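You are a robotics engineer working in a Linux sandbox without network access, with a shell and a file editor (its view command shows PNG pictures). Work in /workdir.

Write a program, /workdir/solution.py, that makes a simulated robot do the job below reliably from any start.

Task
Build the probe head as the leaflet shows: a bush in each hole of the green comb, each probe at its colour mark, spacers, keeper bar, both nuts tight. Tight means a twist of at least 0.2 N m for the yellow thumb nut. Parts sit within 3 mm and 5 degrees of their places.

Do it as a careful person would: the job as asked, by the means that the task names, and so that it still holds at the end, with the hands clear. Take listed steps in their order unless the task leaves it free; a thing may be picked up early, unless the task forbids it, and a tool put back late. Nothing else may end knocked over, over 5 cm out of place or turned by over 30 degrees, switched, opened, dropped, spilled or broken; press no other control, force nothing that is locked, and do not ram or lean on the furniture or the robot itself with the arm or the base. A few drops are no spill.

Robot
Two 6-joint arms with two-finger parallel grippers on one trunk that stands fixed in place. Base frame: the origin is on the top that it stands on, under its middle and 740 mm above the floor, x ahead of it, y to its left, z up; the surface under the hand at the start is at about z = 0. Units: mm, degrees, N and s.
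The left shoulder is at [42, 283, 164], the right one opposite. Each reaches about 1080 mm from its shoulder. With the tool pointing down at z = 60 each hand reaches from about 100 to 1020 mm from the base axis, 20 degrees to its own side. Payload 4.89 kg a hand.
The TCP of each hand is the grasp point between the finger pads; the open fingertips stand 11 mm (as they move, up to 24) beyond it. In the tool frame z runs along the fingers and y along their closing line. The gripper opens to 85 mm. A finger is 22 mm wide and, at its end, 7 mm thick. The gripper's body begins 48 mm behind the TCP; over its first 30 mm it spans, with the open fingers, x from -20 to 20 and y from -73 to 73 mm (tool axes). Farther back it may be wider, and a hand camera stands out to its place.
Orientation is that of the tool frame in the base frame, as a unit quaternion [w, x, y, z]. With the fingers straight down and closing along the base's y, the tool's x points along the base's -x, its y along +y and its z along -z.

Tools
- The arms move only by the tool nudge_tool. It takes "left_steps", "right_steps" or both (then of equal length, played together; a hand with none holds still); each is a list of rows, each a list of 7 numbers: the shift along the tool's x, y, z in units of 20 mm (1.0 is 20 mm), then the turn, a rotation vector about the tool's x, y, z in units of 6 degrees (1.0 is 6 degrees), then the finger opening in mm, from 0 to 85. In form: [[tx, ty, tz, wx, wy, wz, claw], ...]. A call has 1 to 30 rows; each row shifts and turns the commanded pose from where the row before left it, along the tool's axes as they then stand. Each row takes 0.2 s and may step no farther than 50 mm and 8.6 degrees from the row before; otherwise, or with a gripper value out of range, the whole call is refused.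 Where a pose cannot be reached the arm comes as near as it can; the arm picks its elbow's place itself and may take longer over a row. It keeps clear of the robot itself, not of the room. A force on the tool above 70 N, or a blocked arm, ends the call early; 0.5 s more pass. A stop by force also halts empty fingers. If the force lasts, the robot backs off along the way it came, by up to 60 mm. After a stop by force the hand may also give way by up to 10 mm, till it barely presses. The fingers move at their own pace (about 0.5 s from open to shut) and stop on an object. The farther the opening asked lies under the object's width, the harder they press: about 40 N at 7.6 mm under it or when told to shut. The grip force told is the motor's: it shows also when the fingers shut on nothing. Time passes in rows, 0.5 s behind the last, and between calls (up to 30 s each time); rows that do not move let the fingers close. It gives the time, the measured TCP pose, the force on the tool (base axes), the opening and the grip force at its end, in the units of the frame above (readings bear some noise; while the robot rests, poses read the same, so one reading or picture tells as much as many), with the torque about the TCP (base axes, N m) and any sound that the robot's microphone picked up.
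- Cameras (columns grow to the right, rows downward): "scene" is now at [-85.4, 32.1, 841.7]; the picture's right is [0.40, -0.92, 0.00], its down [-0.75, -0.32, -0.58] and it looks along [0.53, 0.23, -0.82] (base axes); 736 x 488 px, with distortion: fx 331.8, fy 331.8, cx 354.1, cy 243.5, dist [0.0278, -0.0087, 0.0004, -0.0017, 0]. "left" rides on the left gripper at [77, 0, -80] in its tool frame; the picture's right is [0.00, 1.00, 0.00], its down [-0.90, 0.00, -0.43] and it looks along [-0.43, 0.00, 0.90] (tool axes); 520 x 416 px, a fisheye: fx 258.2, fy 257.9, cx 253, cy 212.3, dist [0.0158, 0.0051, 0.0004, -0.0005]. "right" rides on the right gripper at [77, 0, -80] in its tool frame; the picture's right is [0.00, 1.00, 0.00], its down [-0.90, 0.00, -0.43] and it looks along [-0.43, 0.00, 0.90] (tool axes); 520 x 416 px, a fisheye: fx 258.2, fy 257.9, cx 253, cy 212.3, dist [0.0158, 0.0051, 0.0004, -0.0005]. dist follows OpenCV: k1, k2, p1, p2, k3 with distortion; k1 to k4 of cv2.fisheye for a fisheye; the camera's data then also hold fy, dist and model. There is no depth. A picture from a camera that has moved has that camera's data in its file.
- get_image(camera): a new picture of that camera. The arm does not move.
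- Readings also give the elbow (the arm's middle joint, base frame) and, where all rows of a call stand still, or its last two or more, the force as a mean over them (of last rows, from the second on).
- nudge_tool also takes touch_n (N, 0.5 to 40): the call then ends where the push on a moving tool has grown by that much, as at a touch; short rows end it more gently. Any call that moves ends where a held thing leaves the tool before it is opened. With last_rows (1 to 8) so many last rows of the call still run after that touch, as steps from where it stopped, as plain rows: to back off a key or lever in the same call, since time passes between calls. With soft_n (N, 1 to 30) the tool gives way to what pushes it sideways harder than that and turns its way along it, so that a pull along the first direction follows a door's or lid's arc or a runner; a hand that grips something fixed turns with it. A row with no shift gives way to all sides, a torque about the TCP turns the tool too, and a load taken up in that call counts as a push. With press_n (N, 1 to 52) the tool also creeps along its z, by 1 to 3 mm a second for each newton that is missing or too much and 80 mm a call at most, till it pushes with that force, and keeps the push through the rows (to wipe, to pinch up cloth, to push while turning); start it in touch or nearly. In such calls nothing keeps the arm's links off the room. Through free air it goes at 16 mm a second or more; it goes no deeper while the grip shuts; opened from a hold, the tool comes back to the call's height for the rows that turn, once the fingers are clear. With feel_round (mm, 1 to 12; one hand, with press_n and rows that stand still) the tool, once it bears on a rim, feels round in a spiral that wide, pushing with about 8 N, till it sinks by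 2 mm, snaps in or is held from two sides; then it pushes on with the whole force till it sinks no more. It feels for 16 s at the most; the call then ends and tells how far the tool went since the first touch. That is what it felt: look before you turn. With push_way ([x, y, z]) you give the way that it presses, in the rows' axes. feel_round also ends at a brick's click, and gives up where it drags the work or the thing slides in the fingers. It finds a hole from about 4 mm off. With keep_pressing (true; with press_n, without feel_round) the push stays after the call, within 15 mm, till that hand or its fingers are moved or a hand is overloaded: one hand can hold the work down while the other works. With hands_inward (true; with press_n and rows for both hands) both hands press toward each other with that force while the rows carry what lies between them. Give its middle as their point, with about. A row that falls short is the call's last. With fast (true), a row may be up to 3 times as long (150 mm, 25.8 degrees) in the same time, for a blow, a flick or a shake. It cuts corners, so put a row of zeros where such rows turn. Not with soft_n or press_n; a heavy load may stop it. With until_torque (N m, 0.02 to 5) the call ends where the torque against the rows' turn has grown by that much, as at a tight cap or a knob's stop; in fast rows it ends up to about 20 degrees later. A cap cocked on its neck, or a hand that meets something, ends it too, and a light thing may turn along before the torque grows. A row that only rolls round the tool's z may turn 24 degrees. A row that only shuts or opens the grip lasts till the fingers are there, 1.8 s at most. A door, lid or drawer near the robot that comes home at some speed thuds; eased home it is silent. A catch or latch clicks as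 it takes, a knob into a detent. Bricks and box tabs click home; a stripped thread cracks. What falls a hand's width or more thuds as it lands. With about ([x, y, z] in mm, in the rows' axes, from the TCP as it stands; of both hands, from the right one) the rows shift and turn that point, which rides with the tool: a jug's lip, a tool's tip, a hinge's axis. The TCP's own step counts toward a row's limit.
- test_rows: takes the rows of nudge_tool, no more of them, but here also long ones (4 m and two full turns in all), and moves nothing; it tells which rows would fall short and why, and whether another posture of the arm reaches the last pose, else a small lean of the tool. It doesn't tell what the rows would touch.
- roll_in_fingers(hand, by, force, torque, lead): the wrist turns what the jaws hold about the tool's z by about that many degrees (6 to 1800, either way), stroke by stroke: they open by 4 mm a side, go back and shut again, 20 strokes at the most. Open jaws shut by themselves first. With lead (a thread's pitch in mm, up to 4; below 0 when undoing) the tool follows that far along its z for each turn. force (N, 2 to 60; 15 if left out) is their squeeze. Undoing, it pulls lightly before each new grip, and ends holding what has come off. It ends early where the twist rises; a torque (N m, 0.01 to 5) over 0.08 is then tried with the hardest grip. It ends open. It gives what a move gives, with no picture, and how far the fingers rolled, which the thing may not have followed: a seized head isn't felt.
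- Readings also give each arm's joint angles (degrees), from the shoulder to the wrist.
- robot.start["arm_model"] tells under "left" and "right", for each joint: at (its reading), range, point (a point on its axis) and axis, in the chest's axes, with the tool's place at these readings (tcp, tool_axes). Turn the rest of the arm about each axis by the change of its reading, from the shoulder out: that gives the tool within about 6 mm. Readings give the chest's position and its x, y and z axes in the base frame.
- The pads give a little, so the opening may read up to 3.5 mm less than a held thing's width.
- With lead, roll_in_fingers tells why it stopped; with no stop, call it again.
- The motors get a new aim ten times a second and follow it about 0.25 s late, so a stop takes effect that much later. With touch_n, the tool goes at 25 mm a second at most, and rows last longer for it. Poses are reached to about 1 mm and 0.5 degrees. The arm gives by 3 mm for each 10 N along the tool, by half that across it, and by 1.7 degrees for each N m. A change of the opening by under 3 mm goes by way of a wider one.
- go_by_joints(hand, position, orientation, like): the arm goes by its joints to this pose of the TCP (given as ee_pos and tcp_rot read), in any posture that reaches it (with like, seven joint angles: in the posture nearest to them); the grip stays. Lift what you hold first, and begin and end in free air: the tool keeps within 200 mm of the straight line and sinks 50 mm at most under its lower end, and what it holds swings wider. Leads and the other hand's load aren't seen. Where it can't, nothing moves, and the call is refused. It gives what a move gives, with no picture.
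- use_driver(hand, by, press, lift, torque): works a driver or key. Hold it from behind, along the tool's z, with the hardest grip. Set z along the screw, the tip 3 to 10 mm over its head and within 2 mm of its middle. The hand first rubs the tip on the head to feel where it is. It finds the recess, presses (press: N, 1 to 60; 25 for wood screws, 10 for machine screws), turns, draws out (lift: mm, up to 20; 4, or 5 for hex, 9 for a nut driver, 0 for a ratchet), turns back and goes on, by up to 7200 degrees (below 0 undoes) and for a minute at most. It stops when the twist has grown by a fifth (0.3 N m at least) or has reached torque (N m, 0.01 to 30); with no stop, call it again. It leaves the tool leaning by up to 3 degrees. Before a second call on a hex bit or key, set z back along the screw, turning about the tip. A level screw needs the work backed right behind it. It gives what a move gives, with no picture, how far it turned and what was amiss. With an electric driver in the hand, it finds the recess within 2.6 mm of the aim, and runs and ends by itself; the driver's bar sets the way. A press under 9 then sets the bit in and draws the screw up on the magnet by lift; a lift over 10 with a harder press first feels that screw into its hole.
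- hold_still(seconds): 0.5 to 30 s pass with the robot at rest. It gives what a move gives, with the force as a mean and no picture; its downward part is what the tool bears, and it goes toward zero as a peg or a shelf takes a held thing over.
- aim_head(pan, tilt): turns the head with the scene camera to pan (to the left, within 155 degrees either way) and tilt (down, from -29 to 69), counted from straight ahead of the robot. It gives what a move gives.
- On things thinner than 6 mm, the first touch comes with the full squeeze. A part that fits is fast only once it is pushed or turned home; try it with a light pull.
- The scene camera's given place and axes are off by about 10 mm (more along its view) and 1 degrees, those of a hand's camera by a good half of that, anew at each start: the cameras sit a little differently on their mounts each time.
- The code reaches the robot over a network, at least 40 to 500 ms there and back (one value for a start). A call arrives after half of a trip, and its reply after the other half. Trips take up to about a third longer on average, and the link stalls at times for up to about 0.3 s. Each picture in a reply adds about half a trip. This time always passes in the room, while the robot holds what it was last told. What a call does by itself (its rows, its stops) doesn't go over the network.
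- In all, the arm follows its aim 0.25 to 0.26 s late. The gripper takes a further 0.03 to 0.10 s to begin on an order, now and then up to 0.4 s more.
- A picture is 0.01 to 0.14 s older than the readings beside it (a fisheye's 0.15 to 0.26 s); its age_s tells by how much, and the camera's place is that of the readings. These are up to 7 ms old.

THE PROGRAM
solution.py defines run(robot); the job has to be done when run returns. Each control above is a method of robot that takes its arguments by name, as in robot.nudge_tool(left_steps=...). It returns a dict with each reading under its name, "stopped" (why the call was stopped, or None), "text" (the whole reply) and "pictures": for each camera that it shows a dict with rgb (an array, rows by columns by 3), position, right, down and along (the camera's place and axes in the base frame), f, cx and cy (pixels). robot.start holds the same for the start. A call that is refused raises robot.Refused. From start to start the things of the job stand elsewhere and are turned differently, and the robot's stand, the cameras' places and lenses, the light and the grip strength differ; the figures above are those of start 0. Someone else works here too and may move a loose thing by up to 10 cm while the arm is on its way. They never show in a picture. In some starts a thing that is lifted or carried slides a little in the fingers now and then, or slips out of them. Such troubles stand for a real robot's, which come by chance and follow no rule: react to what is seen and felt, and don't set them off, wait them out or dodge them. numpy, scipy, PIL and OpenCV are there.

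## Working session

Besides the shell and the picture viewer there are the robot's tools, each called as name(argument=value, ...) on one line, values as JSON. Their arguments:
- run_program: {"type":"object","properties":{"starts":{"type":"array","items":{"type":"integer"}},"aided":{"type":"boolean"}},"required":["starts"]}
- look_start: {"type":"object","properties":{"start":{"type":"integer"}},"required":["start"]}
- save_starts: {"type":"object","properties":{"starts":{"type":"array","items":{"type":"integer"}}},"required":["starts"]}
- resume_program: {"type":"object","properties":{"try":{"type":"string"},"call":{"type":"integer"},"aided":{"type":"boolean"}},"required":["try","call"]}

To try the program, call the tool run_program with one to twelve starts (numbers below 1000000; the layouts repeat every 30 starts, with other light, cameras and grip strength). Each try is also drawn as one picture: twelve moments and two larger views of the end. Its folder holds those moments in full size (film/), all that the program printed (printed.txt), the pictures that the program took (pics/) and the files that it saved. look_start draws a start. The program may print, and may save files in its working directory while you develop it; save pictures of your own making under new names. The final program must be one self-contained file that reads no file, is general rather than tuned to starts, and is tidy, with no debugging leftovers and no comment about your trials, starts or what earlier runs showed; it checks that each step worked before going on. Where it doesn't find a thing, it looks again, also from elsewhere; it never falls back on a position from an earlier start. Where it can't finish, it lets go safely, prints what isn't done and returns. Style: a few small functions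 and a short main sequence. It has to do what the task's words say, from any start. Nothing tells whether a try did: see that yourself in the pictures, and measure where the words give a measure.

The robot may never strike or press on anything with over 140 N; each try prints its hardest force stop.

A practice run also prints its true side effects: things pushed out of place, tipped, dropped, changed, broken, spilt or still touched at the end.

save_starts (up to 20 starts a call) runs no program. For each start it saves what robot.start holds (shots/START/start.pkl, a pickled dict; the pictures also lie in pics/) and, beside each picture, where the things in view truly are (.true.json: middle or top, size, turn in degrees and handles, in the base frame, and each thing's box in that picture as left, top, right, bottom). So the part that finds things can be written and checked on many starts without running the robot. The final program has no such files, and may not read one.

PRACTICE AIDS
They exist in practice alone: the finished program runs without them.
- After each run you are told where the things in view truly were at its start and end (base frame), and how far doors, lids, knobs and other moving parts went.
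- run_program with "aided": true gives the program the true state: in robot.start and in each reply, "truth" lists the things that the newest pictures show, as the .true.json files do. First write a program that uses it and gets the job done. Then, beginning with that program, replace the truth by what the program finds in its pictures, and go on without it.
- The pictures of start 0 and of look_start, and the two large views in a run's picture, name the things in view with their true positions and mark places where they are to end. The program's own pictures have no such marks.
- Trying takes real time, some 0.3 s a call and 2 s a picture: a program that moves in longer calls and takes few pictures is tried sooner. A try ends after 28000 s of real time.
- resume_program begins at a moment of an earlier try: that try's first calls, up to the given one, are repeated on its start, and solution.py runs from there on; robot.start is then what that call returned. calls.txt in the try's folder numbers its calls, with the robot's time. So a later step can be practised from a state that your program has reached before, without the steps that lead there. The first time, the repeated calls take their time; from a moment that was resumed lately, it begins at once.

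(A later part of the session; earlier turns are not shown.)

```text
................................................................................................................................................................................................................................................................................................................................................................................................................................................................................................................................................................................................................................................................................................................................................................................................................................................................................................................................................................................................................................................................................................................................................................................................................................................................................................................................................................................................................................................................................................................................................................................................................................................................

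start 10: the program ran to its end; ended at 2850 s after 1718 calls; force stops 0; side effects: none; picture: runs/011_start10/film.png
truly, at the start (base frame, mm): green probe comb middle [247.0, 152.0, 49.0], turned -148.0 degrees; insulating bush middle [391.0, 508.0, 29.0], turned -47.0 degrees; red contact probe middle [368.0, -105.0, 50.0], turned -90.0 degrees; insulating bush middle [368.0, 415.0, 29.0], turned -90.0 degrees; black contact probe middle [428.0, -105.0, 50.0], turned -90.0 degrees; insulating bush middle [368.0, 355.0, 29.0], turned -90.0 degrees; red contact probe middle [368.0, -165.0, 50.0], turned -90.0 degrees; insulating bush middle [473.0, 517.0, 19.0], turned 1.0 degrees; black contact probe middle [428.0, -165.0, 50.0], turned -90.0 degrees; insulating bush middle [487.0, 414.0, 19.0], turned 48.0 degrees; red contact probe middle [368.0, -225.0, 50.0], turned -90.0 degrees; insulating bush middle [431.0, 243.0, 19.0], turned -68.0 degrees; black contact probe middle [428.0, -225.0, 50.0], turned -90.0 degrees; keeper bar middle [298.0, 455.0, 22.0], turned -90.0 degrees; steel spacer middle [285.0, -67.0, 20.0], turned 48.0 degrees; steel spacer middle [203.0, -135.0, 12.0], turned 30.0 degrees
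truly, at the end (base frame, mm): green probe comb middle [247.0, 152.0, 49.0], turned -148.0 degrees; insulating bush middle [201.0, 123.0, 47.0], turned -59.0 degrees; red contact probe middle [201.0, 123.0, 62.0], turned -84.0 degrees; insulating bush middle [323.0, 198.0, 47.0], turned -84.0 degrees; black contact probe middle [231.0, 142.0, 62.0], turned -81.0 degrees; insulating bush middle [292.0, 181.0, 47.0], turned -80.0 degrees; red contact probe middle [322.0, 198.0, 62.0], turned -56.0 degrees; insulating bush middle [231.0, 142.0, 47.0], turned 3.0 degrees; black contact probe middle [293.0, 180.0, 62.0], turned -44.0 degrees; insulating bush middle [261.0, 161.0, 47.0], turned 54.0 degrees; red contact probe middle [260.0, 161.0, 62.0], turned -74.0 degrees; insulating bush middle [171.0, 105.0, 47.0], turned -126.0 degrees; black contact probe middle [345.0, -45.0, 8.0], turned 92.0 degrees; keeper bar middle [298.0, 456.0, 22.0], turned -90.0 degrees; steel spacer middle [285.0, -67.0, 20.0], turned 48.0 degrees; steel spacer middle [203.0, -135.0, 12.0], turned 30.0 degrees
cpu)
#1187 1888s survey  (25 cpu)
Trying again: no black probe is in sight.
#1194 1924s inspect None 
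#1239 1976s survey  (31 cpu)
#1275 2049s survey  (27 cpu)
Trying again: no black probe is in sight.
#1282 2087s inspect None 
#1327 2137s survey  (29 cpu)
#1363 2208s survey  (27 cpu)
Trying again: no black probe is in sight.
#1370 2246s inspect None 
#1415 2296s survey  (29 cpu)
#1451 2367s survey  (27 cpu)
Trying again: no black probe is in sight.
#1458 2406s inspect None 
#1503 2458s survey  (24 cpu)
#1539 2522s survey  (22 cpu)
Trying again: no black probe is in sight.
#1546 2555s inspect None 
#1591 2605s survey  (24 cpu)
#1627 2668s survey  (24 cpu)
Trying again: no black probe is in sight.
#1634 2703s inspect None 
#1679 2753s survey  (24 cpu)
#1715 2817s survey  (24 cpu)
Trying again: no black probe is in sight.
Not done: the black probe could not be fitted.
#1718 2850s cpu 839
................................................................................................................................................................................................................................................................................................................................................................................................................................................................................................................................................................................................................................................................................................................................................................................................................................................................................................................................................................................................................................................................................................................................................................................................................................................................................................................................................................................................................................................................................................................................................................................................................................................................

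start 12: the program ran to its end; ended at 2767 s after 1648 calls; force stops 0; side effects: none; picture: runs/011_start12/film.png
truly, at the start (base frame, mm): green probe comb middle [274.0, 176.0, 49.0], turned 173.0 degrees; insulating bush middle [364.0, 515.0, 27.0], turned -124.0 degrees; red contact probe middle [368.0, -105.0, 50.0], turned -90.0 degrees; insulating bush middle [368.0, 415.0, 29.0], turned -90.0 degrees; black contact probe middle [428.0, -105.0, 50.0], turned -90.0 degrees; insulating bush middle [343.0, 315.0, 27.0], turned 162.0 degrees; red contact probe middle [368.0, -165.0, 50.0], turned -90.0 degrees; insulating bush middle [436.0, 517.0, 27.0], turned -119.0 degrees; black contact probe middle [428.0, -165.0, 50.0], turned -90.0 degrees; insulating bush middle [428.0, 415.0, 29.0], turned -90.0 degrees; red contact probe middle [368.0, -225.0, 50.0], turned -90.0 degrees; insulating bush middle [455.0, 295.0, 19.0], turned -31.0 degrees; black contact probe middle [428.0, -225.0, 50.0], turned -90.0 degrees; keeper bar middle [298.0, 455.0, 22.0], turned -90.0 degrees; steel spacer middle [294.0, -42.0, 8.0], turned -6.0 degrees; steel spacer middle [281.0, -191.0, 20.0], turned 0.0 degrees
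truly, at the end (base frame, mm): green probe comb middle [276.0, 157.0, 49.0], turned 173.0 degrees; insulating bush middle [223.0, 163.0, 47.0], turned -151.0 degrees; red contact probe middle [361.0, 297.0, 8.0], turned -96.0 degrees; insulating bush middle [364.0, 145.0, 47.0], turned -119.0 degrees; black contact probe middle [428.0, -105.0, 50.0], turned -90.0 degrees; insulating bush middle [294.0, 155.0, 47.0], turned 107.0 degrees; red contact probe middle [364.0, 145.0, 62.0], turned -124.0 degrees; insulating bush middle [259.0, 159.0, 47.0], turned 142.0 degrees; black contact probe middle [428.0, -165.0, 50.0], turned -90.0 degrees; insulating bush middle [329.0, 151.0, 47.0], turned -120.0 degrees; red contact probe middle [294.0, 155.0, 62.0], turned -108.0 degrees; insulating bush middle [186.0, 167.0, 47.0], turned -40.0 degrees; black contact probe middle [428.0, -225.0, 50.0], turned -90.0 degrees; keeper bar middle [297.0, 455.0, 22.0], turned -90.0 degrees; steel spacer middle [294.0, -42.0, 8.0], turned -6.0 degrees; steel spacer middle [281.0, -191.0, 20.0], turned 0.0 degrees
26s survey  (25 cpu)
#1117 1793s survey  (27 cpu)
Trying again: no red probe is in sight.
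#1124 1832s inspect None 
#1169 1883s survey  (27 cpu)
#1205 1953s survey  (24 cpu)
Trying again: no red probe is in sight.
#1212 1987s inspect None 
#1257 2038s survey  (28 cpu)
#1293 2107s survey  (25 cpu)
Trying again: no red probe is in sight.
#1300 2143s inspect None 
#1345 2194s survey  (28 cpu)
#1381 2265s survey  (28 cpu)
Trying again: no red probe is in sight.
#1388 2304s inspect None 
#1433 2355s survey  (28 cpu)
#1469 2425s survey  (28 cpu)
Trying again: no red probe is in sight.
#1476 2464s inspect None 
#1521 2514s survey  (22 cpu)
#1557 2578s survey  (26 cpu)
Trying again: no red probe is in sight.
#1564 2614s inspect None 
#1609 2665s survey  (24 cpu)
#1645 2732s survey  (26 cpu)
Trying again: no red probe is in sight.
Not done: the red probe could not be fitted.
#1648 2767s cpu 849
.......................................................................................................................................................................................................................................................................................................................................................................................................................................................................................................................................................................................................................................................................................................................................................................................................................................................................................................................................................................................................................................................................................................................................................................................................................................................................................................................................................................................................................................................................................................................................................................................................................................................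.........

start 15: the program ran to its end; ended at 2920 s after 1755 calls; force stops 0; side effects: none; picture: runs/011_start15/film.png
truly, at the start (base frame, mm): green probe comb middle [314.0, 265.0, 49.0], turned -120.0 degrees; insulating bush middle [361.0, 633.0, 29.0], turned -87.0 degrees; red contact probe middle [368.0, 45.0, 50.0], turned -90.0 degrees; insulating bush middle [364.0, 573.0, 29.0], turned -87.0 degrees; black contact probe middle [428.0, 45.0, 50.0], turned -90.0 degrees; insulating bush middle [406.0, 482.0, 29.0], turned -128.0 degrees; red contact probe middle [368.0, -15.0, 50.0], turned -90.0 degrees; insulating bush middle [421.0, 636.0, 29.0], turned -87.0 degrees; black contact probe middle [428.0, -15.0, 50.0], turned -90.0 degrees; insulating bush middle [463.0, 579.0, 19.0], turned -156.0 degrees; red contact probe middle [368.0, -75.0, 50.0], turned -90.0 degrees; insulating bush middle [472.0, 425.0, 19.0], turned 26.0 degrees; black contact probe middle [428.0, -75.0, 50.0], turned -90.0 degrees; keeper bar middle [292.0, 609.0, 22.0], turned -87.0 degrees; steel spacer middle [278.0, 65.0, 20.0], turned -138.0 degrees; steel spacer middle [320.0, 15.0, 20.0], turned 135.0 degrees
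truly, at the end (base frame, mm): green probe comb middle [314.0, 265.0, 49.0], turned -120.0 degrees; insulating bush middle [323.0, 282.0, 47.0], turned -97.0 degrees; red contact probe middle [323.0, 282.0, 62.0], turned -89.0 degrees; insulating bush middle [359.0, 342.0, 47.0], turned -98.0 degrees; black contact probe middle [428.0, 45.0, 50.0], turned -90.0 degrees; insulating bush middle [286.0, 218.0, 47.0], turned -102.0 degrees; red contact probe middle [359.0, 342.0, 62.0], turned -72.0 degrees; insulating bush middle [341.0, 311.0, 47.0], turned -92.0 degrees; black contact probe middle [428.0, -15.0, 50.0], turned -90.0 degrees; insulating bush middle [269.0, 188.0, 47.0], turned -97.0 degrees; red contact probe middle [480.0, 188.0, 8.0], turned -9.0 degrees; insulating bush middle [305.0, 249.0, 47.0], turned 65.0 degrees; black contact probe middle [428.0, -75.0, 50.0], turned -90.0 degrees; keeper bar middle [292.0, 609.0, 22.0], turned -87.0 degrees; steel spacer middle [278.0, 65.0, 20.0], turned -138.0 degrees; steel spacer middle [320.0, 15.0, 20.0], turned 135.0 degrees
25s survey  (29 cpu)
#1174 1896s survey  (22 cpu)
Trying again: no red probe is in sight.
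#1181 1930s inspect None 
#1237 1990s survey  (24 cpu)
#1273 2057s survey  (28 cpu)
Trying again: no red probe is in sight.
#1280 2097s inspect None 
#1328 2156s survey  (28 cpu)
#1364 2228s survey  (26 cpu)
Trying again: no red probe is in sight.
#1371 2266s inspect None 
#1427 2323s survey  (31 cpu)
#1463 2396s survey  (26 cpu)
Trying again: no red probe is in sight.
#1470 2434s inspect None 
#1526 2494s survey  (27 cpu)
#1562 2565s survey  (22 cpu)
Trying again: no red probe is in sight.
#1569 2599s inspect None 
#1617 2655s survey  (24 cpu)
#1653 2722s survey  (25 cpu)
Trying again: no red probe is in sight.
#1660 2759s inspect None 
#1716 2817s survey  (28 cpu)
#1752 2888s survey  (25 cpu)
Trying again: no red probe is in sight.
Not done: the red probe could not be fitted.
#1755 2920s cpu 849
.......................................................................................................................................................................................................................................................................................................................................................................................................................................................................................................................................................................................................................................................................................................................................................................................................................................................................................................................................................................................................................................................................................................................................................................................................................................................................................................................................................................................................................................................................................................................................................................................................................................................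.........

start 16: the program ran to its end; ended at 1134 s after 582 calls; force stops 0; side effects: none; picture: runs/011_start16/film.png
truly, at the start (base frame, mm): green probe comb middle [258.0, 252.0, 49.0], turned 138.0 degrees; insulating bush middle [368.0, 625.0, 29.0], turned -90.0 degrees; red contact probe middle [368.0, 45.0, 50.0], turned -90.0 degrees; insulating bush middle [368.0, 565.0, 29.0], turned -90.0 degrees; black contact probe middle [428.0, 45.0, 50.0], turned -90.0 degrees; insulating bush middle [397.0, 356.0, 10.0], turned 140.0 degrees; red contact probe middle [368.0, -15.0, 50.0], turned -90.0 degrees; insulating bush middle [470.0, 644.0, 19.0], turned -53.0 degrees; black contact probe middle [428.0, -15.0, 50.0], turned -90.0 degrees; insulating bush middle [466.0, 571.0, 19.0], turned -83.0 degrees; red contact probe middle [368.0, -75.0, 50.0], turned -90.0 degrees; insulating bush middle [493.0, 480.0, 19.0], turned 32.0 degrees; black contact probe middle [428.0, -75.0, 50.0], turned -90.0 degrees; keeper bar middle [298.0, 605.0, 22.0], turned -90.0 degrees; steel spacer middle [296.0, 73.0, 20.0], turned 32.0 degrees; steel spacer middle [169.0, 24.0, 12.0], turned 122.0 degrees
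truly, at the end (base frame, mm): green probe comb middle [318.0, 192.0, 49.0], turned 179.0 degrees; insulating bush middle [371.0, 191.0, 47.0], turned -159.0 degrees; red contact probe middle [264.0, 193.0, 62.0], turned -134.0 degrees; insulating bush middle [408.0, 190.0, 47.0], turned -147.0 degrees; black contact probe middle [299.0, 192.0, 62.0], turned -128.0 degrees; red contact probe middle [408.0, 191.0, 62.0], turned -137.0 degrees; insulating bush middle [299.0, 193.0, 47.0], turned -71.0 degrees; black contact probe middle [370.0, 191.0, 62.0], turned -126.0 degrees; red contact probe middle [335.0, 191.0, 62.0], turned -124.0 degrees; insulating bush middle [335.0, 192.0, 47.0], turned -2.0 degrees; black contact probe middle [228.0, 195.0, 62.0], turned -134.0 degrees; keeper bar middle [317.0, 192.0, 84.0], turned 178.0 degrees; steel spacer middle [445.0, 189.0, 68.0], turned 65.0 degrees; yellow thumb nut middle [190.0, 196.0, 96.0], turned -142.0 degrees; yellow thumb nut middle [446.0, 189.0, 96.0], turned 109.0 degrees; teal t-shirt middle [331.0, -428.0, 48.0], its own corners (two of the hem, then the upper outer ends) [[339.0, -522.0, 7.0], [312.0, -417.0, 6.0], [460.0, -508.0, 16.0], [271.0, -497.0, 5.0]], the middle of its top edge [363.0, -318.0, 9.0], 12% lying open
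. ] s0.00', 26.1) 
#568 955s look_at_held held [-1.5 -0.2 31.5] r [-0.  -0.3 -0. ] s0.51 
#570 957s look_at_held held [-1.5 -0.1 31.5] r [ 0.  -0.3  0. ] s0.52 
#572 959s look_at_held held [-1.5 -0.1 31.5] r [ 0.  -0.3  0. ] s0.53 
#573 961s aim ('[190.4 196.7 132.8] yaw -1 p -0.5', '[319.5 193.2   0. ] t0 s0.48') 
   #574 963s ['insert'] nudge z 126.3 [-0.3 -0.5  0.6] stopped in row 6 (right hand): TOUCH
   #575 1023s ['screw_down'] roll_ z 124.0 [-1.  -1.1 -0.7] fingers rolled: 980.0 | strokes: 6
   #576 1082s ['screw_down'] roll_ z 121.9 [-0.3  0.8 -0.1] fingers rolled: 900.0 | strokes: 6
   #577 1125s ['screw_down'] roll_ z 121.1 [ 0.8  0.9 -0.4] fingers rolled: 299.0 | strokes: 5 | stopped: the twist at the wrist rose to the torque asked for
#577 1125s screw_down ('[190.  195.4 120.9] yaw 16 p -0.4', [-128, 128]) 
#580 1128s inspect -0.8 
The probe head is built.
#582 1134s cpu 78
.............................................................................................................................................................................................................................................................................................................................................................................................................................................................................................................................................................................................................................................................................................................................................................................................................................................................................................................................................................................................................................................................................................................................................................................................................................................................................................................................................................................................................................................................................................................................................................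...................................................................................................

start 19: the program ran to its end; ended at 1665 s after 1016 calls; force stops 0; side effects: none; picture: runs/011_start19/film.png
truly, at the start (base frame, mm): green probe comb middle [198.0, 168.0, 49.0], turned -145.0 degrees; insulating bush middle [367.0, 563.0, 27.0], turned -176.0 degrees; red contact probe middle [368.0, -55.0, 50.0], turned -90.0 degrees; insulating bush middle [368.0, 465.0, 29.0], turned -90.0 degrees; black contact probe middle [428.0, -55.0, 50.0], turned -90.0 degrees; insulating bush middle [356.0, 335.0, 19.0], turned 82.0 degrees; red contact probe middle [368.0, -115.0, 50.0], turned -90.0 degrees; insulating bush middle [489.0, 550.0, 19.0], turned 152.0 degrees; black contact probe middle [428.0, -115.0, 50.0], turned -90.0 degrees; insulating bush middle [462.0, 461.0, 29.0], turned -60.0 degrees; red contact probe middle [368.0, -175.0, 50.0], turned -90.0 degrees; insulating bush middle [472.0, 343.0, 13.0], turned 48.0 degrees; black contact probe middle [428.0, -175.0, 50.0], turned -90.0 degrees; keeper bar middle [298.0, 505.0, 22.0], turned -90.0 degrees; steel spacer middle [222.0, -79.0, 12.0], turned 47.0 degrees; steel spacer middle [317.0, -106.0, 20.0], turned 35.0 degrees
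truly, at the end (base frame, mm): green probe comb middle [198.0, 168.0, 49.0], turned -145.0 degrees; insulating bush middle [153.0, 137.0, 47.0], turned 158.0 degrees; red contact probe middle [368.0, -55.0, 50.0], turned -90.0 degrees; insulating bush middle [273.0, 220.0, 47.0], turned -87.0 degrees; black contact probe middle [428.0, -55.0, 50.0], turned -90.0 degrees; insulating bush middle [243.0, 199.0, 47.0], turned 102.0 degrees; red contact probe middle [368.0, -115.0, 50.0], turned -90.0 degrees; insulating bush middle [212.0, 179.0, 47.0], turned 156.0 degrees; black contact probe middle [428.0, -115.0, 50.0], turned -90.0 degrees; insulating bush middle [184.0, 159.0, 47.0], turned -46.0 degrees; red contact probe middle [368.0, -175.0, 50.0], turned -90.0 degrees; insulating bush middle [472.0, 343.0, 13.0], turned 48.0 degrees; black contact probe middle [428.0, -175.0, 50.0], turned -90.0 degrees; keeper bar middle [298.0, 505.0, 22.0], turned -90.0 degrees; steel spacer middle [222.0, -79.0, 12.0], turned 47.0 degrees; steel spacer middle [317.0, -106.0, 20.0], turned 35.0 degrees
ey buT94_49(471,343) buT2_43(148,140) buT91_41(117,83) buT177_31(242,199) (22 cpu)
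Trying again: the bush is not where it was seen.
#829 1352s inspect None 
#864 1387s survey buT95_44(472,344) buT179_33(243,199) buT178_30(212,179) (22 cpu)
#909 1458s survey buT95_44(472,344) buT178_36(272,219) buT178_35(243,198) buT179_31(153,136) (21 cpu)
#915 1492s look_closely d [-0.9 -0.   0.4] s0.55 
#916 1492s pick ('left', 'bush [271.2 219.1  94.7] t176 s0.36', '[283.7 229.3  97.5] yaw -141 p 30.0')
Trying again: the bush is not where it was seen.
#927 1515s inspect None 
#960 1548s survey buT96_47(472,344) buT176_40(153,137) buT178_31(242,199) (19 cpu)
#1007 1617s survey buT96_47(472,344) buT178_32(243,199) buT177_30(272,218) (24 cpu)
#1013 1653s look_closely d [ 0.1 -0.3 -0. ] s0.69 
Trying again: the left hand cannot get at the bush.
Not done: the bush could not be fitted.
#1016 1665s cpu 413
................................................................................................................................................................................................................................................................................................................................................................................................................................................................................................................................................................................................................................................................................................................................................................................................................................................................................................................................................................................................................................................................................................................................................................................................................................................................................................................................................................................................................................................................................................................................................................................................................................................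................
```

```bash
cd /workdir; ls; ls dev; wc -l dev/p*.py; ls runs | tail -30
```

```text
dev
pics
runs
shots
solution.py
start0
tools_show.py
ba.py
base0.py
build.sh
cam.py
combfit.py
crop.py
data1.py
ed.py
exp.py
f.sh
mont.py
mounts.pkl
off.py
only.py
ortho.py
p1_geom.py
p2_shapes.py
p3_sight.py
p4_arm.py
p5_bench.py
p6_job.py
pr.sh
st.py
state.py
t_cal.py
t_survey.py
tail.py
   74 dev/p1_geom.py
  214 dev/p2_shapes.py
  279 dev/p3_sight.py
  126 dev/p4_arm.py
  173 dev/p5_bench.py
  398 dev/p6_job.py
 1264 total
005_start0
005_start37
005_start6
005_start7
006_start37
006_start67
006_start7
007_start0
007_start1
007_start10
007_start12
007_start16
007_start19
007_start3
007_start5
007_start6
008_start7
009_start0
009_start6
010_start0
011_start0
011_start1
011_start10
011_start12
011_start15
011_start16
011_start19
011_start5
011_start6
011_start7
```

```bash
cd /workdir; cat dev/p1_geom.py dev/p2_shapes.py
```

```text
"""Builds the probe head of the leaflet: bushes, probes, spacers, keeper bar and thumb nuts."""
import copy
import functools
import itertools

import cv2
import numpy as np
from scipy.ndimage import maximum_filter
from scipy.optimize import least_squares
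from scipy.spatial.transform import Rotation

inv, norm = np.linalg.inv, np.linalg.norm


class GiveUp(Exception):
    """The job cannot be carried on."""


class Mishap(Exception):
    """A step went wrong; it may be tried again after a fresh look."""


# ---------------------------------------------------------------- frames (4 x 4; mm, degrees)

def frame(pos=(0, 0, 0), turn=(0, 0, 0)):
    pose = np.eye(4)
    pose[:3, :3] = Rotation.from_rotvec(np.radians(turn)).as_matrix()
    pose[:3, 3] = pos
    return pose


def flat(x, y, yaw=0, z=0):
    return frame((x, y, z), (0, 0, yaw))


def raised(pose, by):
    pose = pose.copy()
    pose[2, 3] += by
    return pose


def apply(pose, points):
    return points @ np.swapaxes(pose[..., :3, :3], -1, -2) + pose[..., None, :3, 3]


def bearing(vector):
    return np.degrees(np.arctan2(vector[1], vector[0]))


def along(angle):
    return np.array([np.cos(np.radians(angle)), np.sin(np.radians(angle))])


def wrap(angle):
    return (angle + 180) % 360 - 180


def unit(vectors):
    return vectors / (norm(vectors, axis=-1, keepdims=True) + 1e-9)


def tool_pose(pos, yaw, pitch=0):
    """Fingers down, camera behind them as seen along yaw; pitch swings the fingers forward."""
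    return frame(pos, (0, 0, yaw)) @ frame(turn=(0, 180 - pitch, 0))


def attitude(tool):
    yaw = bearing(tool[:3, 1]) - 90
    return yaw, bearing((-tool[2, 2], tool[:2, 2] @ along(yaw)))


def first(candidates, test, limit=None):
    return next(filter(test, itertools.islice(candidates, limit)), None)


# ---------------------------------------------------------------- shapes

def box(x, y, bottom, top, half_x, half_y):
    return x, y, bottom, top, half_x, half_y, 0


def rod(x, y, bottom, top, radius):
    return x, y, bottom, top, 0, 0, radius


def ring(x, y, z, radius):
    """Points on a level circle, each followed by its tangent."""
    a = np.linspace(0, 2 * np.pi, int(8 + 1.4 * radius), endpoint=False)
    return np.c_[x + radius * np.cos(a), y + radius * np.sin(a), z + 0 * a, -np.sin(a), np.cos(a), 0 * a]


def border(x, y, z, half_x, half_y):
    """Points on a level rectangle, each followed by its tangent."""
    def spread(half):
        return np.linspace(-1, 1, int(2 * np.sqrt(half)) - 1)[:, None] * (half - 2.5)
    return np.vstack([[x, y + s * half_y, z, 1, 0, 0] + spread(half_x) * np.eye(6)[0] for s in (-1, 1)] +
                     [[x + s * half_x, y, z, 0, 1, 0] + spread(half_y) * np.eye(6)[1] for s in (-1, 1)])


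class Shape:
    """Boxes and upright rods with holes and marks drawn on them, and more solids around them to keep clear of."""

    def __init__(self, solids, drawn=(), around=()):
        self.solids, self.bulk, self.drawn = np.array(solids, float), np.array([*solids, *around], float), drawn
        lines, flanks = list(drawn), [np.zeros((0, 4))]
        for x, y, bottom, top, half_x, half_y, radius in solids:
            if radius:
                lines += [ring(x, y, bottom, radius), ring(x, y, top, radius)]
                heights = np.linspace(bottom, top, int((top - bottom) / 3.5) + 3)[1:-1]
                flanks += [[[x, y, z, side * radius] for z in heights for side in (-1, 1)]]
            else:
                lines.append(border(x, y, top, half_x, half_y))
        self.lines, self.flanks = np.vstack(lines), np.vstack(flanks)

    def plus(self, other, x, z):
        """This shape with another one standing on it, which takes up room and hides edges but adds none."""
        shape, added = copy.copy(self), other.solids + (x, 0, z, z, 0, 0, 0)
        shape.solids, shape.bulk = np.vstack([self.solids, added]), np.vstack([self.bulk, added])
        return shape

    def edges(self, eye):
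        """The edge points that an eye sees, and their tangents (all in the shape's own frame)."""
        centre, radius = self.flanks[:, :2], self.flanks[:, 3:]
        toward = eye[:2] - centre
        lean = radius / np.maximum(norm(toward, axis=1, keepdims=True), np.abs(radius))
        rim = centre + radius * (lean * unit(toward) + np.sqrt(1 - lean ** 2) * unit(toward)[:, ::-1] * (-1, 1))
        flanks = np.c_[rim, self.flanks[:, 2], np.tile((0, 0, 1), (len(rim), 1))]
        edges = np.vstack([self.lines, flanks])
        edges = edges[~self.hides(edges[:, :3], eye)]
        return edges[:, :3], edges[:, 3:]

    def hides(self, points, eye, swell=-0.25):
        """Whether the shape stands between each point and the eye."""
        x, y, bottom, top, half_x, half_y, radius = self.solids.T
        half = np.c_[half_x + radius, half_y + radius, (top - bottom) / 2] + swell
        start, way = points[:, None] - np.c_[x, y, (top + bottom) / 2], (eye - points)[:, None] + 1e-9
        ends = np.stack([(-half - start) / way, (half - start) / way])
        enter, leave = ends.min(0).max(-1).clip(0), ends.max(0).min(-1).clip(None, 1)
        nearest = np.clip(-(start * way)[..., :2].sum(-1) / (way[..., :2] ** 2).sum(-1), enter, leave)
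        inside = norm((start + nearest[..., None] * way)[..., :2], axis=-1) < radius + swell
        return ((enter < leave) & (inside | (radius == 0))).any(1)

    def gap(self, points):
        """Distance of each point from the shape; below zero inside it."""
        x, y, bottom, top, half_x, half_y, radius = self.bulk.T
        dx, dy = np.abs(points[:, :1] - x) - half_x, np.abs(points[:, 1:2] - y) - half_y
        sideways = np.hypot(dx.clip(0), dy.clip(0)) + np.maximum(dx, dy).clip(None, 0) - radius
        return np.maximum(sideways, np.maximum(bottom - points[:, 2:], points[:, 2:] - top)).min(1)

    @functools.cache
    def skin(self, step):
        """Points spread over the surface."""
        points = []
        for x, y, bottom, top, half_x, half_y, radius in self.solids:
            half = np.array([half_x + radius, half_y + radius, (top - bottom) / 2])
            grid = np.stack(np.meshgrid(*[np.linspace(-1, 1, int(2 * h / step) + 2) for h in half]), -1).reshape(-1, 3)
            grid = grid[np.abs(grid).max(1) == 1]
            if radius:
                grid[:, :2] = unit(grid[:, :2]) * np.abs(grid[:, :2]).max(1, keepdims=True)
            points.append(grid * half + (x, y, (top + bottom) / 2))
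        return np.vstack(points)


class Gleaming(Shape):
    """A bright rod that lies with its -x side up: it shows a streak where it mirrors the light from above."""

    def edges(self, eye):
        points, tangents = super().edges(eye)
        _, _, bottom, top, _, _, radius = self.solids[0]
        mirror = bearing(unit(eye[:2]) + (-1, 0))
        streak = [(*radius * along(mirror + side), z) for side in (-16, 16) for z in np.linspace(bottom + 2, top - 2, 12)]
        return np.vstack([points, streak]), np.vstack([tangents, np.tile((0, 0, 1), (len(streak), 1))])


class Thing:
    """A shape at a pose; the loose parts also have a kind."""

    def __init__(self, shape, pose, kind=None, score=0):
        self.shape, self.pose, self.kind, self.score = shape, pose, kind, score

    def at(self, pose, score=0):
        return Thing(self.shape, pose, self.kind, score)

    def gap(self, points):
        return self.shape.gap(apply(inv(self.pose), points))

    def skin(self, step):
        return apply(self.pose, self.shape.skin(step))

    def edges(self, eye):
        points, tangents = self.shape.edges((inv(self.pose) @ (*eye, 1))[:3])
        return apply(self.pose, points), tangents @ self.pose[:3, :3].T

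    @property
    def middle(self):
        solids = self.shape.solids
        return (self.pose @ (0, 0, (solids[:, 2].min() + solids[:, 3].max()) / 2, 1))[:3]

    @property
    def is_upright(self):
        return self.pose[2, 2] > 0.999


def fingertip(opening):
    """How far the fingertips stand beyond the TCP."""
    return np.interp(opening, (35, 50, 60, 85), (24, 21, 19, 11))


def hand_shape(opening):
    """The gripper with its camera, in the tool frame."""
    tip, half = fingertip(opening), opening / 2
    fingers = [part for side in (-1, 1) for part in (
        box(0, side * (half + 4), tip - 14, tip, 11, 4),
        box(0, side * (half + 7), tip - 38, tip - 14, 11, 7),
        box(0, side * (half + 16), tip - 56, tip - 38, 15, 16))]
    return Shape(fingers + [box(0, 0, -90, -48, 20, max(half + 32, 66)), rod(0, 0, -200, -70, 40),
                            box(69, 0, -110, -66, 31, 22), box(-48, 0, -130, -90, 10, 20)])


@functools.cache
def hand_skin(opening):
    return hand_shape(opening).skin(8)


HOLES, STUDS = (-90, -54, -18, 18, 54, 90), (-128, 128)
COMB_TOP, STUD_TOP, MARK_Y = 56, 98, -17.7
COMB = Shape([box(0, 0, 16, COMB_TOP, 146, 22), box(0, 0, 0, 16, 147.2, 49)] +
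             [rod(x, 0, COMB_TOP, STUD_TOP, 4) for x in STUDS],
             [ring(x, 0, COMB_TOP, 8.2) for x in HOLES] + [border(x, MARK_Y, COMB_TOP, 7, 3.7) for x in HOLES] +
             [border(0, 0, 16, 146, 22)] + [ring(x, y, 16, 4.5) for x in (-136.5, 136.5) for y in (-38, 38)],
             around=[box(0, 36, 16, 39, 97, 14)])
SOCKETS = [(x, y) for x in (-30, 30) for y in (-60, 0, 60)]
BAR_RESTS = [box(-100, y, 8, 18, 22, 7) for y in (-10, 90)]
LEAD_TRAYS = [box(203, 0, 0, 8, 100, 450), box(222, 0, 8, 22, 100, 450)]
BUSH_RACK = Shape([box(0, 0, 8, 38, 55, 85), box(-40, 40, 0, 8, 100, 150)], [ring(x, y, 38, 8.5) for x, y in SOCKETS],
                  around=BAR_RESTS + LEAD_TRAYS)
PEGS = [rod(-100, y, 8, 18, 3.5) for y in (0, 60)]
LEAFLET = [box(160 + 0.58 * z, 52, z, z + 20, 80, 225) for z in range(0, 280, 20)]
BIN, WALLS = box(-30, -395, 0, 100, 165, 100), [box(430, 0, 0, 900, 100, 1500), box(0, -625, 0, 900, 1500, 100)]
PROBE_RACK = Shape([box(0, 0, 8, 54, 55, 85), box(-40, -40, 0, 8, 100, 150)], [ring(x, y, 54, 8.5) for x, y in SOCKETS],
                   around=[*PEGS, *LEAFLET, BIN, *WALLS])
SHOULDER = Shape([box(117, 0, 95, 232, 118, 66), rod(0, 0, 0, 232, 95)])


class Kind:
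    """A sort of part, with z up its axis from the foot, which goes in first.

    It is gripped at the height grip. Its foot meets the comb at the height mouth and ends at the height seat.
    Its colour lies between the two tints."""

    def __init__(self, name, shape, grip, mouth, seat, tints=None):
        self.name, self.shape, self.grip, self.mouth, self.seat, self.tints = name, shape, grip, mouth, seat, tints
        self.length, widths = shape.solids[-1, 3], 2 * shape.solids[:, 5:].sum(1)
        self.width, self.foot_width, self.shank = widths.max(), widths[0], shape.solids[widths.argmax(), 2]
        self.head = Shape(shape.solids[widths.argmax():], [line for line in shape.drawn if line[0, 2] > 0])

    def seated(self, pose):
        """The part as it shows with its shank in a hole."""
        return Thing(self.head, pose, self)

    def standing(self, floor):
        ways = [frame((0, 0, floor)), frame((0, 0, floor + self.length), (0, 180, 0))]
        return [Thing(self.shape, pose, self) for pose in ways[:2 if self.shank else 1] if self.length < 50]

    def lying(self, floor):
        radius = (self.foot_width if self.shank > self.length / 2 else self.width) / 2
        pose = frame((-self.length / 2, 0, floor + radius), (0, bearing((self.width / 2 - radius, self.shank or 1)), 0))
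        shape = Gleaming(self.shape.solids, self.shape.drawn) if self is SPACER else self.shape
        return [Thing(shape, flat(0, 0, yaw) @ pose, self)
                for yaw in range(0, 360 if self.shank else 180, 12 if self.length < 50 else 6)]


def tube(bore, *solids):
    return Shape(solids, [ring(0, 0, z, bore) for z in (0, solids[-1][3])])


BUSH = Kind("bush", tube(5, rod(0, 0, 0, 28, 8), rod(0, 0, 28, 38, 12)), 33.5, COMB_TOP, 28,
            ((-0.03, -0.4, -0.9), (0.35, 0.06, 2)))
PROBE = Shape([rod(0, 0, 0, 44, 4), rod(0, 0, 44, 58, 8.5), rod(0, 0, 58, 67, 3), rod(0, 0, 67, 77, 4), rod(0, 0, 77, 80, 2.4)])
RED_PROBE = Kind("red probe", PROBE, 51, 66, 22, ((0.4, -0.4, -3), (2.5, 0.5, 0.3)))
BLACK_PROBE = Kind("black probe", PROBE, 51, 66, 22, ((-0.2, -0.4, -3), (0.3, 0.4, 0)))
SPACER = Kind("spacer", tube(4.6, rod(0, 0, 0, 24, 9)), 17, STUD_TOP, COMB_TOP, ((-0.1, -0.13, -1.1), (0.2, 0.2, 1)))
NUT = Kind("nut", tube(4.2, rod(0, 0, 0, 4, 9), rod(0, 0, 4, 16, 13.8)), 12, STUD_TOP, 88, ((0, -2.5, -1), (0.6, -0.4, 2)))
BAR = Kind("keeper bar", Shape([box(0, 0, 0, 8, 142, 15)],
                               [ring(x, 0, 8, 5.5) for x in HOLES] + [ring(x, 0, 8, 4.5) for x in STUDS]), 5, STUD_TOP, 80)
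ROUND_KINDS = (BUSH, RED_PROBE, BLACK_PROBE, SPACER, NUT)
PLACES = {BUSH: HOLES, RED_PROBE: HOLES, BLACK_PROBE: HOLES, SPACER: STUDS, BAR: (0,), NUT: STUDS}
RACKED = {BUSH_RACK: (BUSH,), PROBE_RACK: (RED_PROBE, BLACK_PROBE)}
```

```bash
cd /workdir; cat dev/p3_sight.py
```

```text
# ---------------------------------------------------------------- sight

CAMERA = frame((77, 0, -80), (0, -25.5, 0)) @ frame(turn=(0, 0, 90))


def sample(image, pixels, method=cv2.INTER_LINEAR):
    """The image's values at these pixels; zero outside it."""
    count = pixels.size // 2
    grid = np.resize(pixels.astype(np.float32), (count // 256 + 1, 256, 2))
    values = cv2.remap(image, grid, None, method).reshape(-1, *image.shape[2:])
    return values[:count].reshape(*pixels.shape[:-1], *image.shape[2:])


def edge_field(image, noise=None):
    """For each pixel, how clearly a sharp edge runs through it and which way (as a doubled angle); and the noise."""
    smooth = cv2.GaussianBlur(image, None, 0.7)
    dx, dy = (cv2.Sobel(smooth, -1, *order, scale=1 / 8) for order in ((1, 0), (0, 1)))
    field = np.dstack([(dx * dx - dy * dy).sum(2), (2 * dx * dy).sum(2), (dx * dx + dy * dy).sum(2)])
    field = cv2.GaussianBlur(field, None, 0.6)
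    slope = np.sqrt(field[..., 2]) + 1e-6
    noise = noise or float(np.percentile(slope[20:250, 80:-80], 25))
    ridge = (slope - cv2.GaussianBlur(slope, None, 2)).clip(0)
    weight = 1.2 * ridge / (ridge + noise) / slope ** 2
    return cv2.GaussianBlur(field[..., :2] * weight[..., None], None, 0.8), noise


def doubled(normals):
    return np.c_[normals[:, 0] ** 2 - normals[:, 1] ** 2, 2 * normals[:, 0] * normals[:, 1]]


class View:
    """One picture of a hand's fisheye camera."""

    def __init__(self, picture, arm):
        axes = Rotation.from_matrix(np.transpose([picture[key] for key in ("right", "down", "along")]))
        self.arm, self.told = arm, frame(picture["position"], axes.as_rotvec(degrees=True))
        self.focal, self.centre = np.array([picture["f"], picture["fy"]]), np.array([picture["cx"], picture["cy"]])
        self.bend = [*picture["dist"][::-1], 1]
        self.image = np.log(picture["rgb"].astype(np.float32) + 20)
        self.field, self.noise = edge_field(self.image)
        self.fingers = Shape([*hand_shape(arm.width).solids[:6], box(0, 0, -90, -58, 20, 60)])
        self.mask()

    @property
    def tool(self):
        return raised(self.told, self.arm.level) @ inv(CAMERA)

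    @property
    def pose(self):
        return raised(self.told, self.arm.level) @ self.arm.mount

    def mask(self, *things):
        """Leaves out the picture's rim and what the fingers and these things cover."""
        height, width = self.image.shape[:2]
        pixels = np.stack(np.meshgrid(np.arange(1.5, width, 4), np.arange(1.5, height, 4)), -1)
        eye, shut = self.pose[:3, 3], norm(pixels - self.centre, axis=-1) > 1.06 * self.focal[0]
        for thing in (Thing(self.fingers, self.tool), *things):
            local = apply(inv(thing.pose), np.vstack([eye, eye + 400 * self.rays(pixels).reshape(-1, 3)]))
            shut |= thing.shape.hides(local[1:], local[0], swell=1).reshape(shut.shape)
        shut[[0, -1]] = shut[:, [0, -1]] = True
        self.open = cv2.resize((~shut).astype(np.float32), (width, height)).round()
        return self

    def project(self, points):
        local = apply(inv(self.pose), points)
        radius = np.hypot(local[..., 0], local[..., 1]) + 1e-9
        angle = np.arctan2(radius, local[..., 2])
        return local[..., :2] * (angle * np.polyval(self.bend, angle ** 2) / radius)[..., None] * self.focal + self.centre

    def rays(self, pixels):
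        offset = (pixels - self.centre) / self.focal
        angle = bent = norm(offset, axis=-1, keepdims=True)
        for _ in range(4):
            angle = bent / np.polyval(self.bend, angle ** 2)
        return np.concatenate([unit(offset) * np.sin(angle), np.cos(angle)], -1) @ self.pose[:3, :3].T

    def sees(self, point):
        return sample(self.open, self.project(point[None]))[0] == 1

    def outline(self, thing):
        """The thing's edge points as seen from here, their normals in the picture, and how broadside they show."""
        eye = self.pose[:3, 3]
        points, tangents = thing.edges(eye)
        broadside = norm(np.cross(tangents, unit(points - eye)), axis=1)
        return points, unit(self.project(points + tangents / 10) - self.project(points))[:, ::-1] * (-1, 1), broadside

    def agreement(self, thing, shifts):
        """For each shift of the thing: the sum of its edges' support, and how many of them are in sight."""
        points, normals, broadside = self.outline(thing)
        pixels = self.project(points + shifts[:, None])
        weight = sample(self.open, pixels) * broadside ** 2
        return ((sample(self.field, pixels) * doubled(normals)).sum(-1) * weight).sum(-1), weight.sum(-1)

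    def misses(self, thing, reach):
        """Edge points, their pixels per mm across the edge, and how far off the picture's edge lies."""
        points, normals, broadside = self.outline(thing)
        pixels, steps = self.project(points), np.arange(-reach - 1, reach + 1.1, 0.5)
        profile = sample(self.image, pixels[:, None] + normals[:, None] * steps[:, None], cv2.INTER_CUBIC)
        contrast, steps = norm(profile[:, 3:] - profile[:, :-3], axis=2), steps[1:-2] + 0.25
        peak = (contrast[:, 1:-1] >= contrast[:, :-2]) & (contrast[:, 1:-1] >= contrast[:, 2:])
        merit = peak * np.sqrt(contrast[:, 1:-1]) * np.exp(-(steps[1:-1] / reach) ** 2)
        best = merit.argmax(1) + 1
        a, b, c = (contrast[np.arange(len(best)), best + i] for i in (-1, 0, 1))
        miss = steps[best] + 0.25 * (a - c) / np.minimum(a - 2 * b + c, -1e-6)
        slope = np.stack([((self.project(points + e) - pixels) * normals).sum(1) for e in np.eye(3)], 1)
        good = peak.any(1) & (b > 5 * self.noise) & (broadside > 0.5) & (sample(self.open, pixels) == 1)
        return points[good], slope[good], miss[good]


def score(thing, views, shifts=np.zeros((1, 3))):
    """How well the pictures bear the thing out at each shift: near 1 if it is there, near 0 if not."""
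    support, count = np.sum([view.agreement(thing, shifts) for view in views], 0)
    return support / (count + 8)


def colour(points, views):
    """The colour at these points against the bench's: red and blue over green, and brightness (logarithms)."""
    values = [np.zeros((1, 3))]
    for view in views:
        pixels = view.project(points)
        values.append(sample(view.image, pixels)[sample(view.open, pixels) == 1] - view.arm.grey)
    red, green, blue = np.vstack(values).T
    return np.median([red - green, blue - green, green], axis=1)


def has_its_colour(part, views):
    _, _, bottom, top, _, _, radius = part.kind.head.solids[0]
    tint = colour(apply(part.pose, ring(0, 0, (bottom + top) / 2, 0.72 * radius)[:, :3]), views)
    return (tint > part.kind.tints[0]).all() and (tint < part.kind.tints[1]).all()


def effect(points, slope, axes):
    """How a small motion along and about these axes moves the edge points across their edges."""
    slope = slope @ axes[:3, :3]
    return np.c_[slope, np.radians(np.cross(apply(inv(axes), points), slope))]


def solve(effects, misses, give, gone, tolerance):
    """The motion that best removes the misses, heedless of outliers and held back by the give."""
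    step, stiffness = np.zeros(len(give)), 1 / (np.array(give, float) ** 2 + 1e-9)
    for _ in range(8):
        weighted = effects.T / (tolerance ** 2 + (misses - effects @ step) ** 2)
        step = np.linalg.solve(weighted @ effects + np.diag(stiffness), weighted @ misses - stiffness * gone)
    return step


def fit(thing, views, give, reaches=(4, 3, 2, 2), axes=np.eye(4)):
    """The thing, moved until its edges lie on those of the pictures; give tells how freely along and about the axes."""
    gone = np.zeros(6)
    for reach in reaches:
        axes = frame(thing.middle - axes[:3, 3]) @ axes
        points, slope, misses = map(np.concatenate, zip(*[view.misses(thing, reach) for view in views]))
        step = solve(effect(points, slope, axes), misses, give, gone, reach / 4)
        thing, gone = thing.at(axes @ frame(step[:3], step[3:]) @ inv(axes) @ thing.pose), gone + step
    return thing.at(thing.pose, score(thing, views)[0])


def search(things, views, span, step, axes=np.eye(4)):
    """The best of the things, each tried at shifts up to the span along the first two axes."""
    grid = np.arange(-span, span + 0.1, step)
    shifts = np.array([(x, y, 0) for x in grid for y in grid]) @ axes[:3, :3].T
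    scores = np.array([score(thing, views, shifts) for thing in things])
    best, shift = np.unravel_index(scores.argmax(), scores.shape)
    return things[best].at(frame(shifts[shift]) @ things[best].pose, scores.max())


def follow(thing, views, give, span, turns=(0,), axes=np.eye(4)):
    """The thing fitted where it was, or, if that is clearly better, shifted and turned in the axes' plane."""
    pivot = frame(thing.middle - axes[:3, 3]) @ axes
    turned = [thing.at(pivot @ flat(0, 0, turn) @ inv(pivot) @ thing.pose) for turn in turns]
    near, far = (fit(guess, views, give, (3, 2, 2), axes) for guess in (thing, search(turned, views, span, 1, axes)))
    return far if far.score > near.score + 0.04 else near


class Survey:
    """Several views laid over one another on level planes, to find things anywhere in an area."""

    def __init__(self, views, corner, far_corner, step=1.25):
        self.views, self.step, self.levels = views, step, {}
        self.grid = np.stack(np.meshgrid(*[np.arange(a, b, step) for a, b in zip(corner, far_corner)]), -1)

    def level(self, z):
        """The views' mean edge field on the plane at this height."""
        if z not in self.levels:
            points = np.dstack([self.grid, np.full(self.grid.shape[:2], z)])
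            total, weights = 0, 0.2
            for view in self.views:
                pixels = view.project(points).astype(np.float32)
                steepness = unit(view.pose[:3, 3] - points)[..., 2:].astype(np.float32)
                weight = cv2.remap(view.open, pixels, None, cv2.INTER_LINEAR)[..., None] * steepness.clip(0) ** 3
                field, _ = edge_field(cv2.remap(view.image, pixels, None, cv2.INTER_LINEAR), view.noise)
                total, weights = total + field * weight, weights + weight
            self.levels[z] = cv2.split(total / weights)
        return self.levels[z]

    def match(self, thing):
        """How well the thing's outline from above fits, lengthwise and crosswise, at each place of the area."""
        points, tangents = thing.edges(np.array([0, 0, 1e5]))
        level = np.percentile(points[np.abs(tangents[:, 2]) < 0.1, 2], 65)
        keep = (np.abs(points[:, 2] - level) < 12) & (np.abs(tangents[:, 2]) < 0.7)
        crosswise, product = np.abs(tangents @ thing.pose[:3, 1]) > 0.7, 1
        for group in (keep & crosswise, keep & ~crosswise):
            cells = (points[group, :2] / self.step).round().astype(int)
            half = np.abs(cells).max()
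            kernel = np.zeros((2 * half + 1, 2 * half + 1, 2), np.float32)
            np.add.at(kernel, (cells[:, 1] + half, cells[:, 0] + half), -doubled(unit(tangents[group, :2])) / len(cells))
            product = product * sum(cv2.filter2D(field, -1, part, borderType=cv2.BORDER_CONSTANT)
                                    for field, part in zip(self.level(4 * round(level / 4)), cv2.split(kernel))).clip(0)
        return np.sqrt(product)

    def peaks(self, things, count):
        """The likeliest places for the things (given at the origin, each turned a little more than the last)."""
        matches = np.array([self.match(thing) for thing in things])
        tops = np.argwhere((matches > 0.12) & (matches == maximum_filter(matches, (5, 9, 9), mode="wrap")))
        return [things[i].at(flat(*self.grid[row, column]) @ things[i].pose)
                for i, row, column in tops[np.argsort(-matches[tuple(tops.T)])[:count]]]


LEVEL = (10, 10, 0, 0, 0, 10)


def find_flat(thing, views, area):
    """Finds a large thing that lies level, given at the origin at its height."""
    guesses = Survey(views, *area, 3).peaks([thing.at(flat(0, 0, yaw) @ thing.pose) for yaw in range(0, 180, 3)], 6)
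    best = max((fit(guess.at(guess.pose @ flat(0, 0, yaw)), views, (10, 10, 6, 1, 1, 10), (5, 4, 3, 2, 2))
                for guess in guesses for yaw in (0, 180)), key=lambda guess: guess.score, default=thing)
    if best.score > 0.45:
        return fit(best.at(flat(*best.pose[:2, 3], bearing(best.pose[:2, 0]), thing.pose[2, 3])), views, LEVEL)


def rests_on(part, fixtures, floor):
    """Whether the part could lie there: beside or on the fixtures, not in or under them."""
    skin, above = part.skin(8), part.middle + np.outer(range(0, 40, 5), (0, 0, 1))
    gap = min(fixture.gap(skin).min() for fixture in fixtures)
    return gap > -4 and (floor == 0 or gap < 3) and all(fixture.gap(above).min() > 1 for fixture in fixtures)


def stands_apart(part, others):
    return all(other.gap(part.middle[None])[0] > 6 for other in others)


def fit_loose(guess, views):
    part = fit(guess, views, (3, 3, 2, 5, 5, 10), (3, 3, 2, 2))
    return fit(part.at(frame(part.pose[:3, 3])), views, (1, 1, 1, 0, 0, 0), (2, 2)) if part.is_upright else part


def find_parts(survey, seated, kinds, fixtures, floors):
    """The round parts in the survey's area, best seen first: the seated ones that are there, and loose ones of the kinds."""
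    guesses = [guess for kind in kinds if kind is not BAR for ways in (kind.standing, kind.lying) for floor in floors
               if ways(floor) for guess in survey.peaks(ways(floor), 40) if rests_on(guess, fixtures, floor)]
    found, parts = [], []
    for guess in seated + guesses:
        views = [view for view in survey.views if view.sees(guess.middle)]
        if views and score(guess, views)[0] > 0.1 and has_its_colour(guess, views):
            found.append(fit(guess, views, (1, 1, 0.3, 0, 0, 0), (3, 2, 2)) if guess in seated else fit_loose(guess, views))
    for part in sorted(found, key=lambda part: -part.score):
        if part.score > 0.3 and stands_apart(part, parts):
            parts.append(part)
    return parts


def calibrate(arm, comb, views):
    """Works out how the camera sits on the hand from views of the comb; gives the comb, or None if they don't agree."""
    seen, guesses = [], [comb.at(comb.pose @ flat(0, 0, yaw, z)) for yaw in (-4, -2, 0, 2, 4) for z in (-6, 0, 6)]
    for view in views:
        own = fit(search(guesses, [view], 24, 1.5), [view], (8, 8, 8, 2, 2, 3), (5, 4, 3, 2, 2))
        points = view.misses(own, 2)[0]
        if own.score > 0.4:
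            seen.append((view, apply(inv(own.pose), points), view.project(points)))

    def errors(x):
        arm.mount, arm.level = frame(x[:3], x[3:6]), x[6]
        return np.concatenate([(view.project(apply(comb.pose @ flat(*x[7:]), points)) - pixels).ravel()
                               for view, points, pixels in seen] + [x[:7] / (5, 5, 5, 1, 1, 1, 1)])

    x = least_squares(errors, np.zeros(10), loss="cauchy", f_scale=0.7).x
    if len(seen) >= 4 and np.median(np.abs(errors(x))) < 0.4:
        return fit(comb.at(comb.pose @ flat(*x[7:])), [view.mask() for view in views], LEVEL, (2, 2))
```

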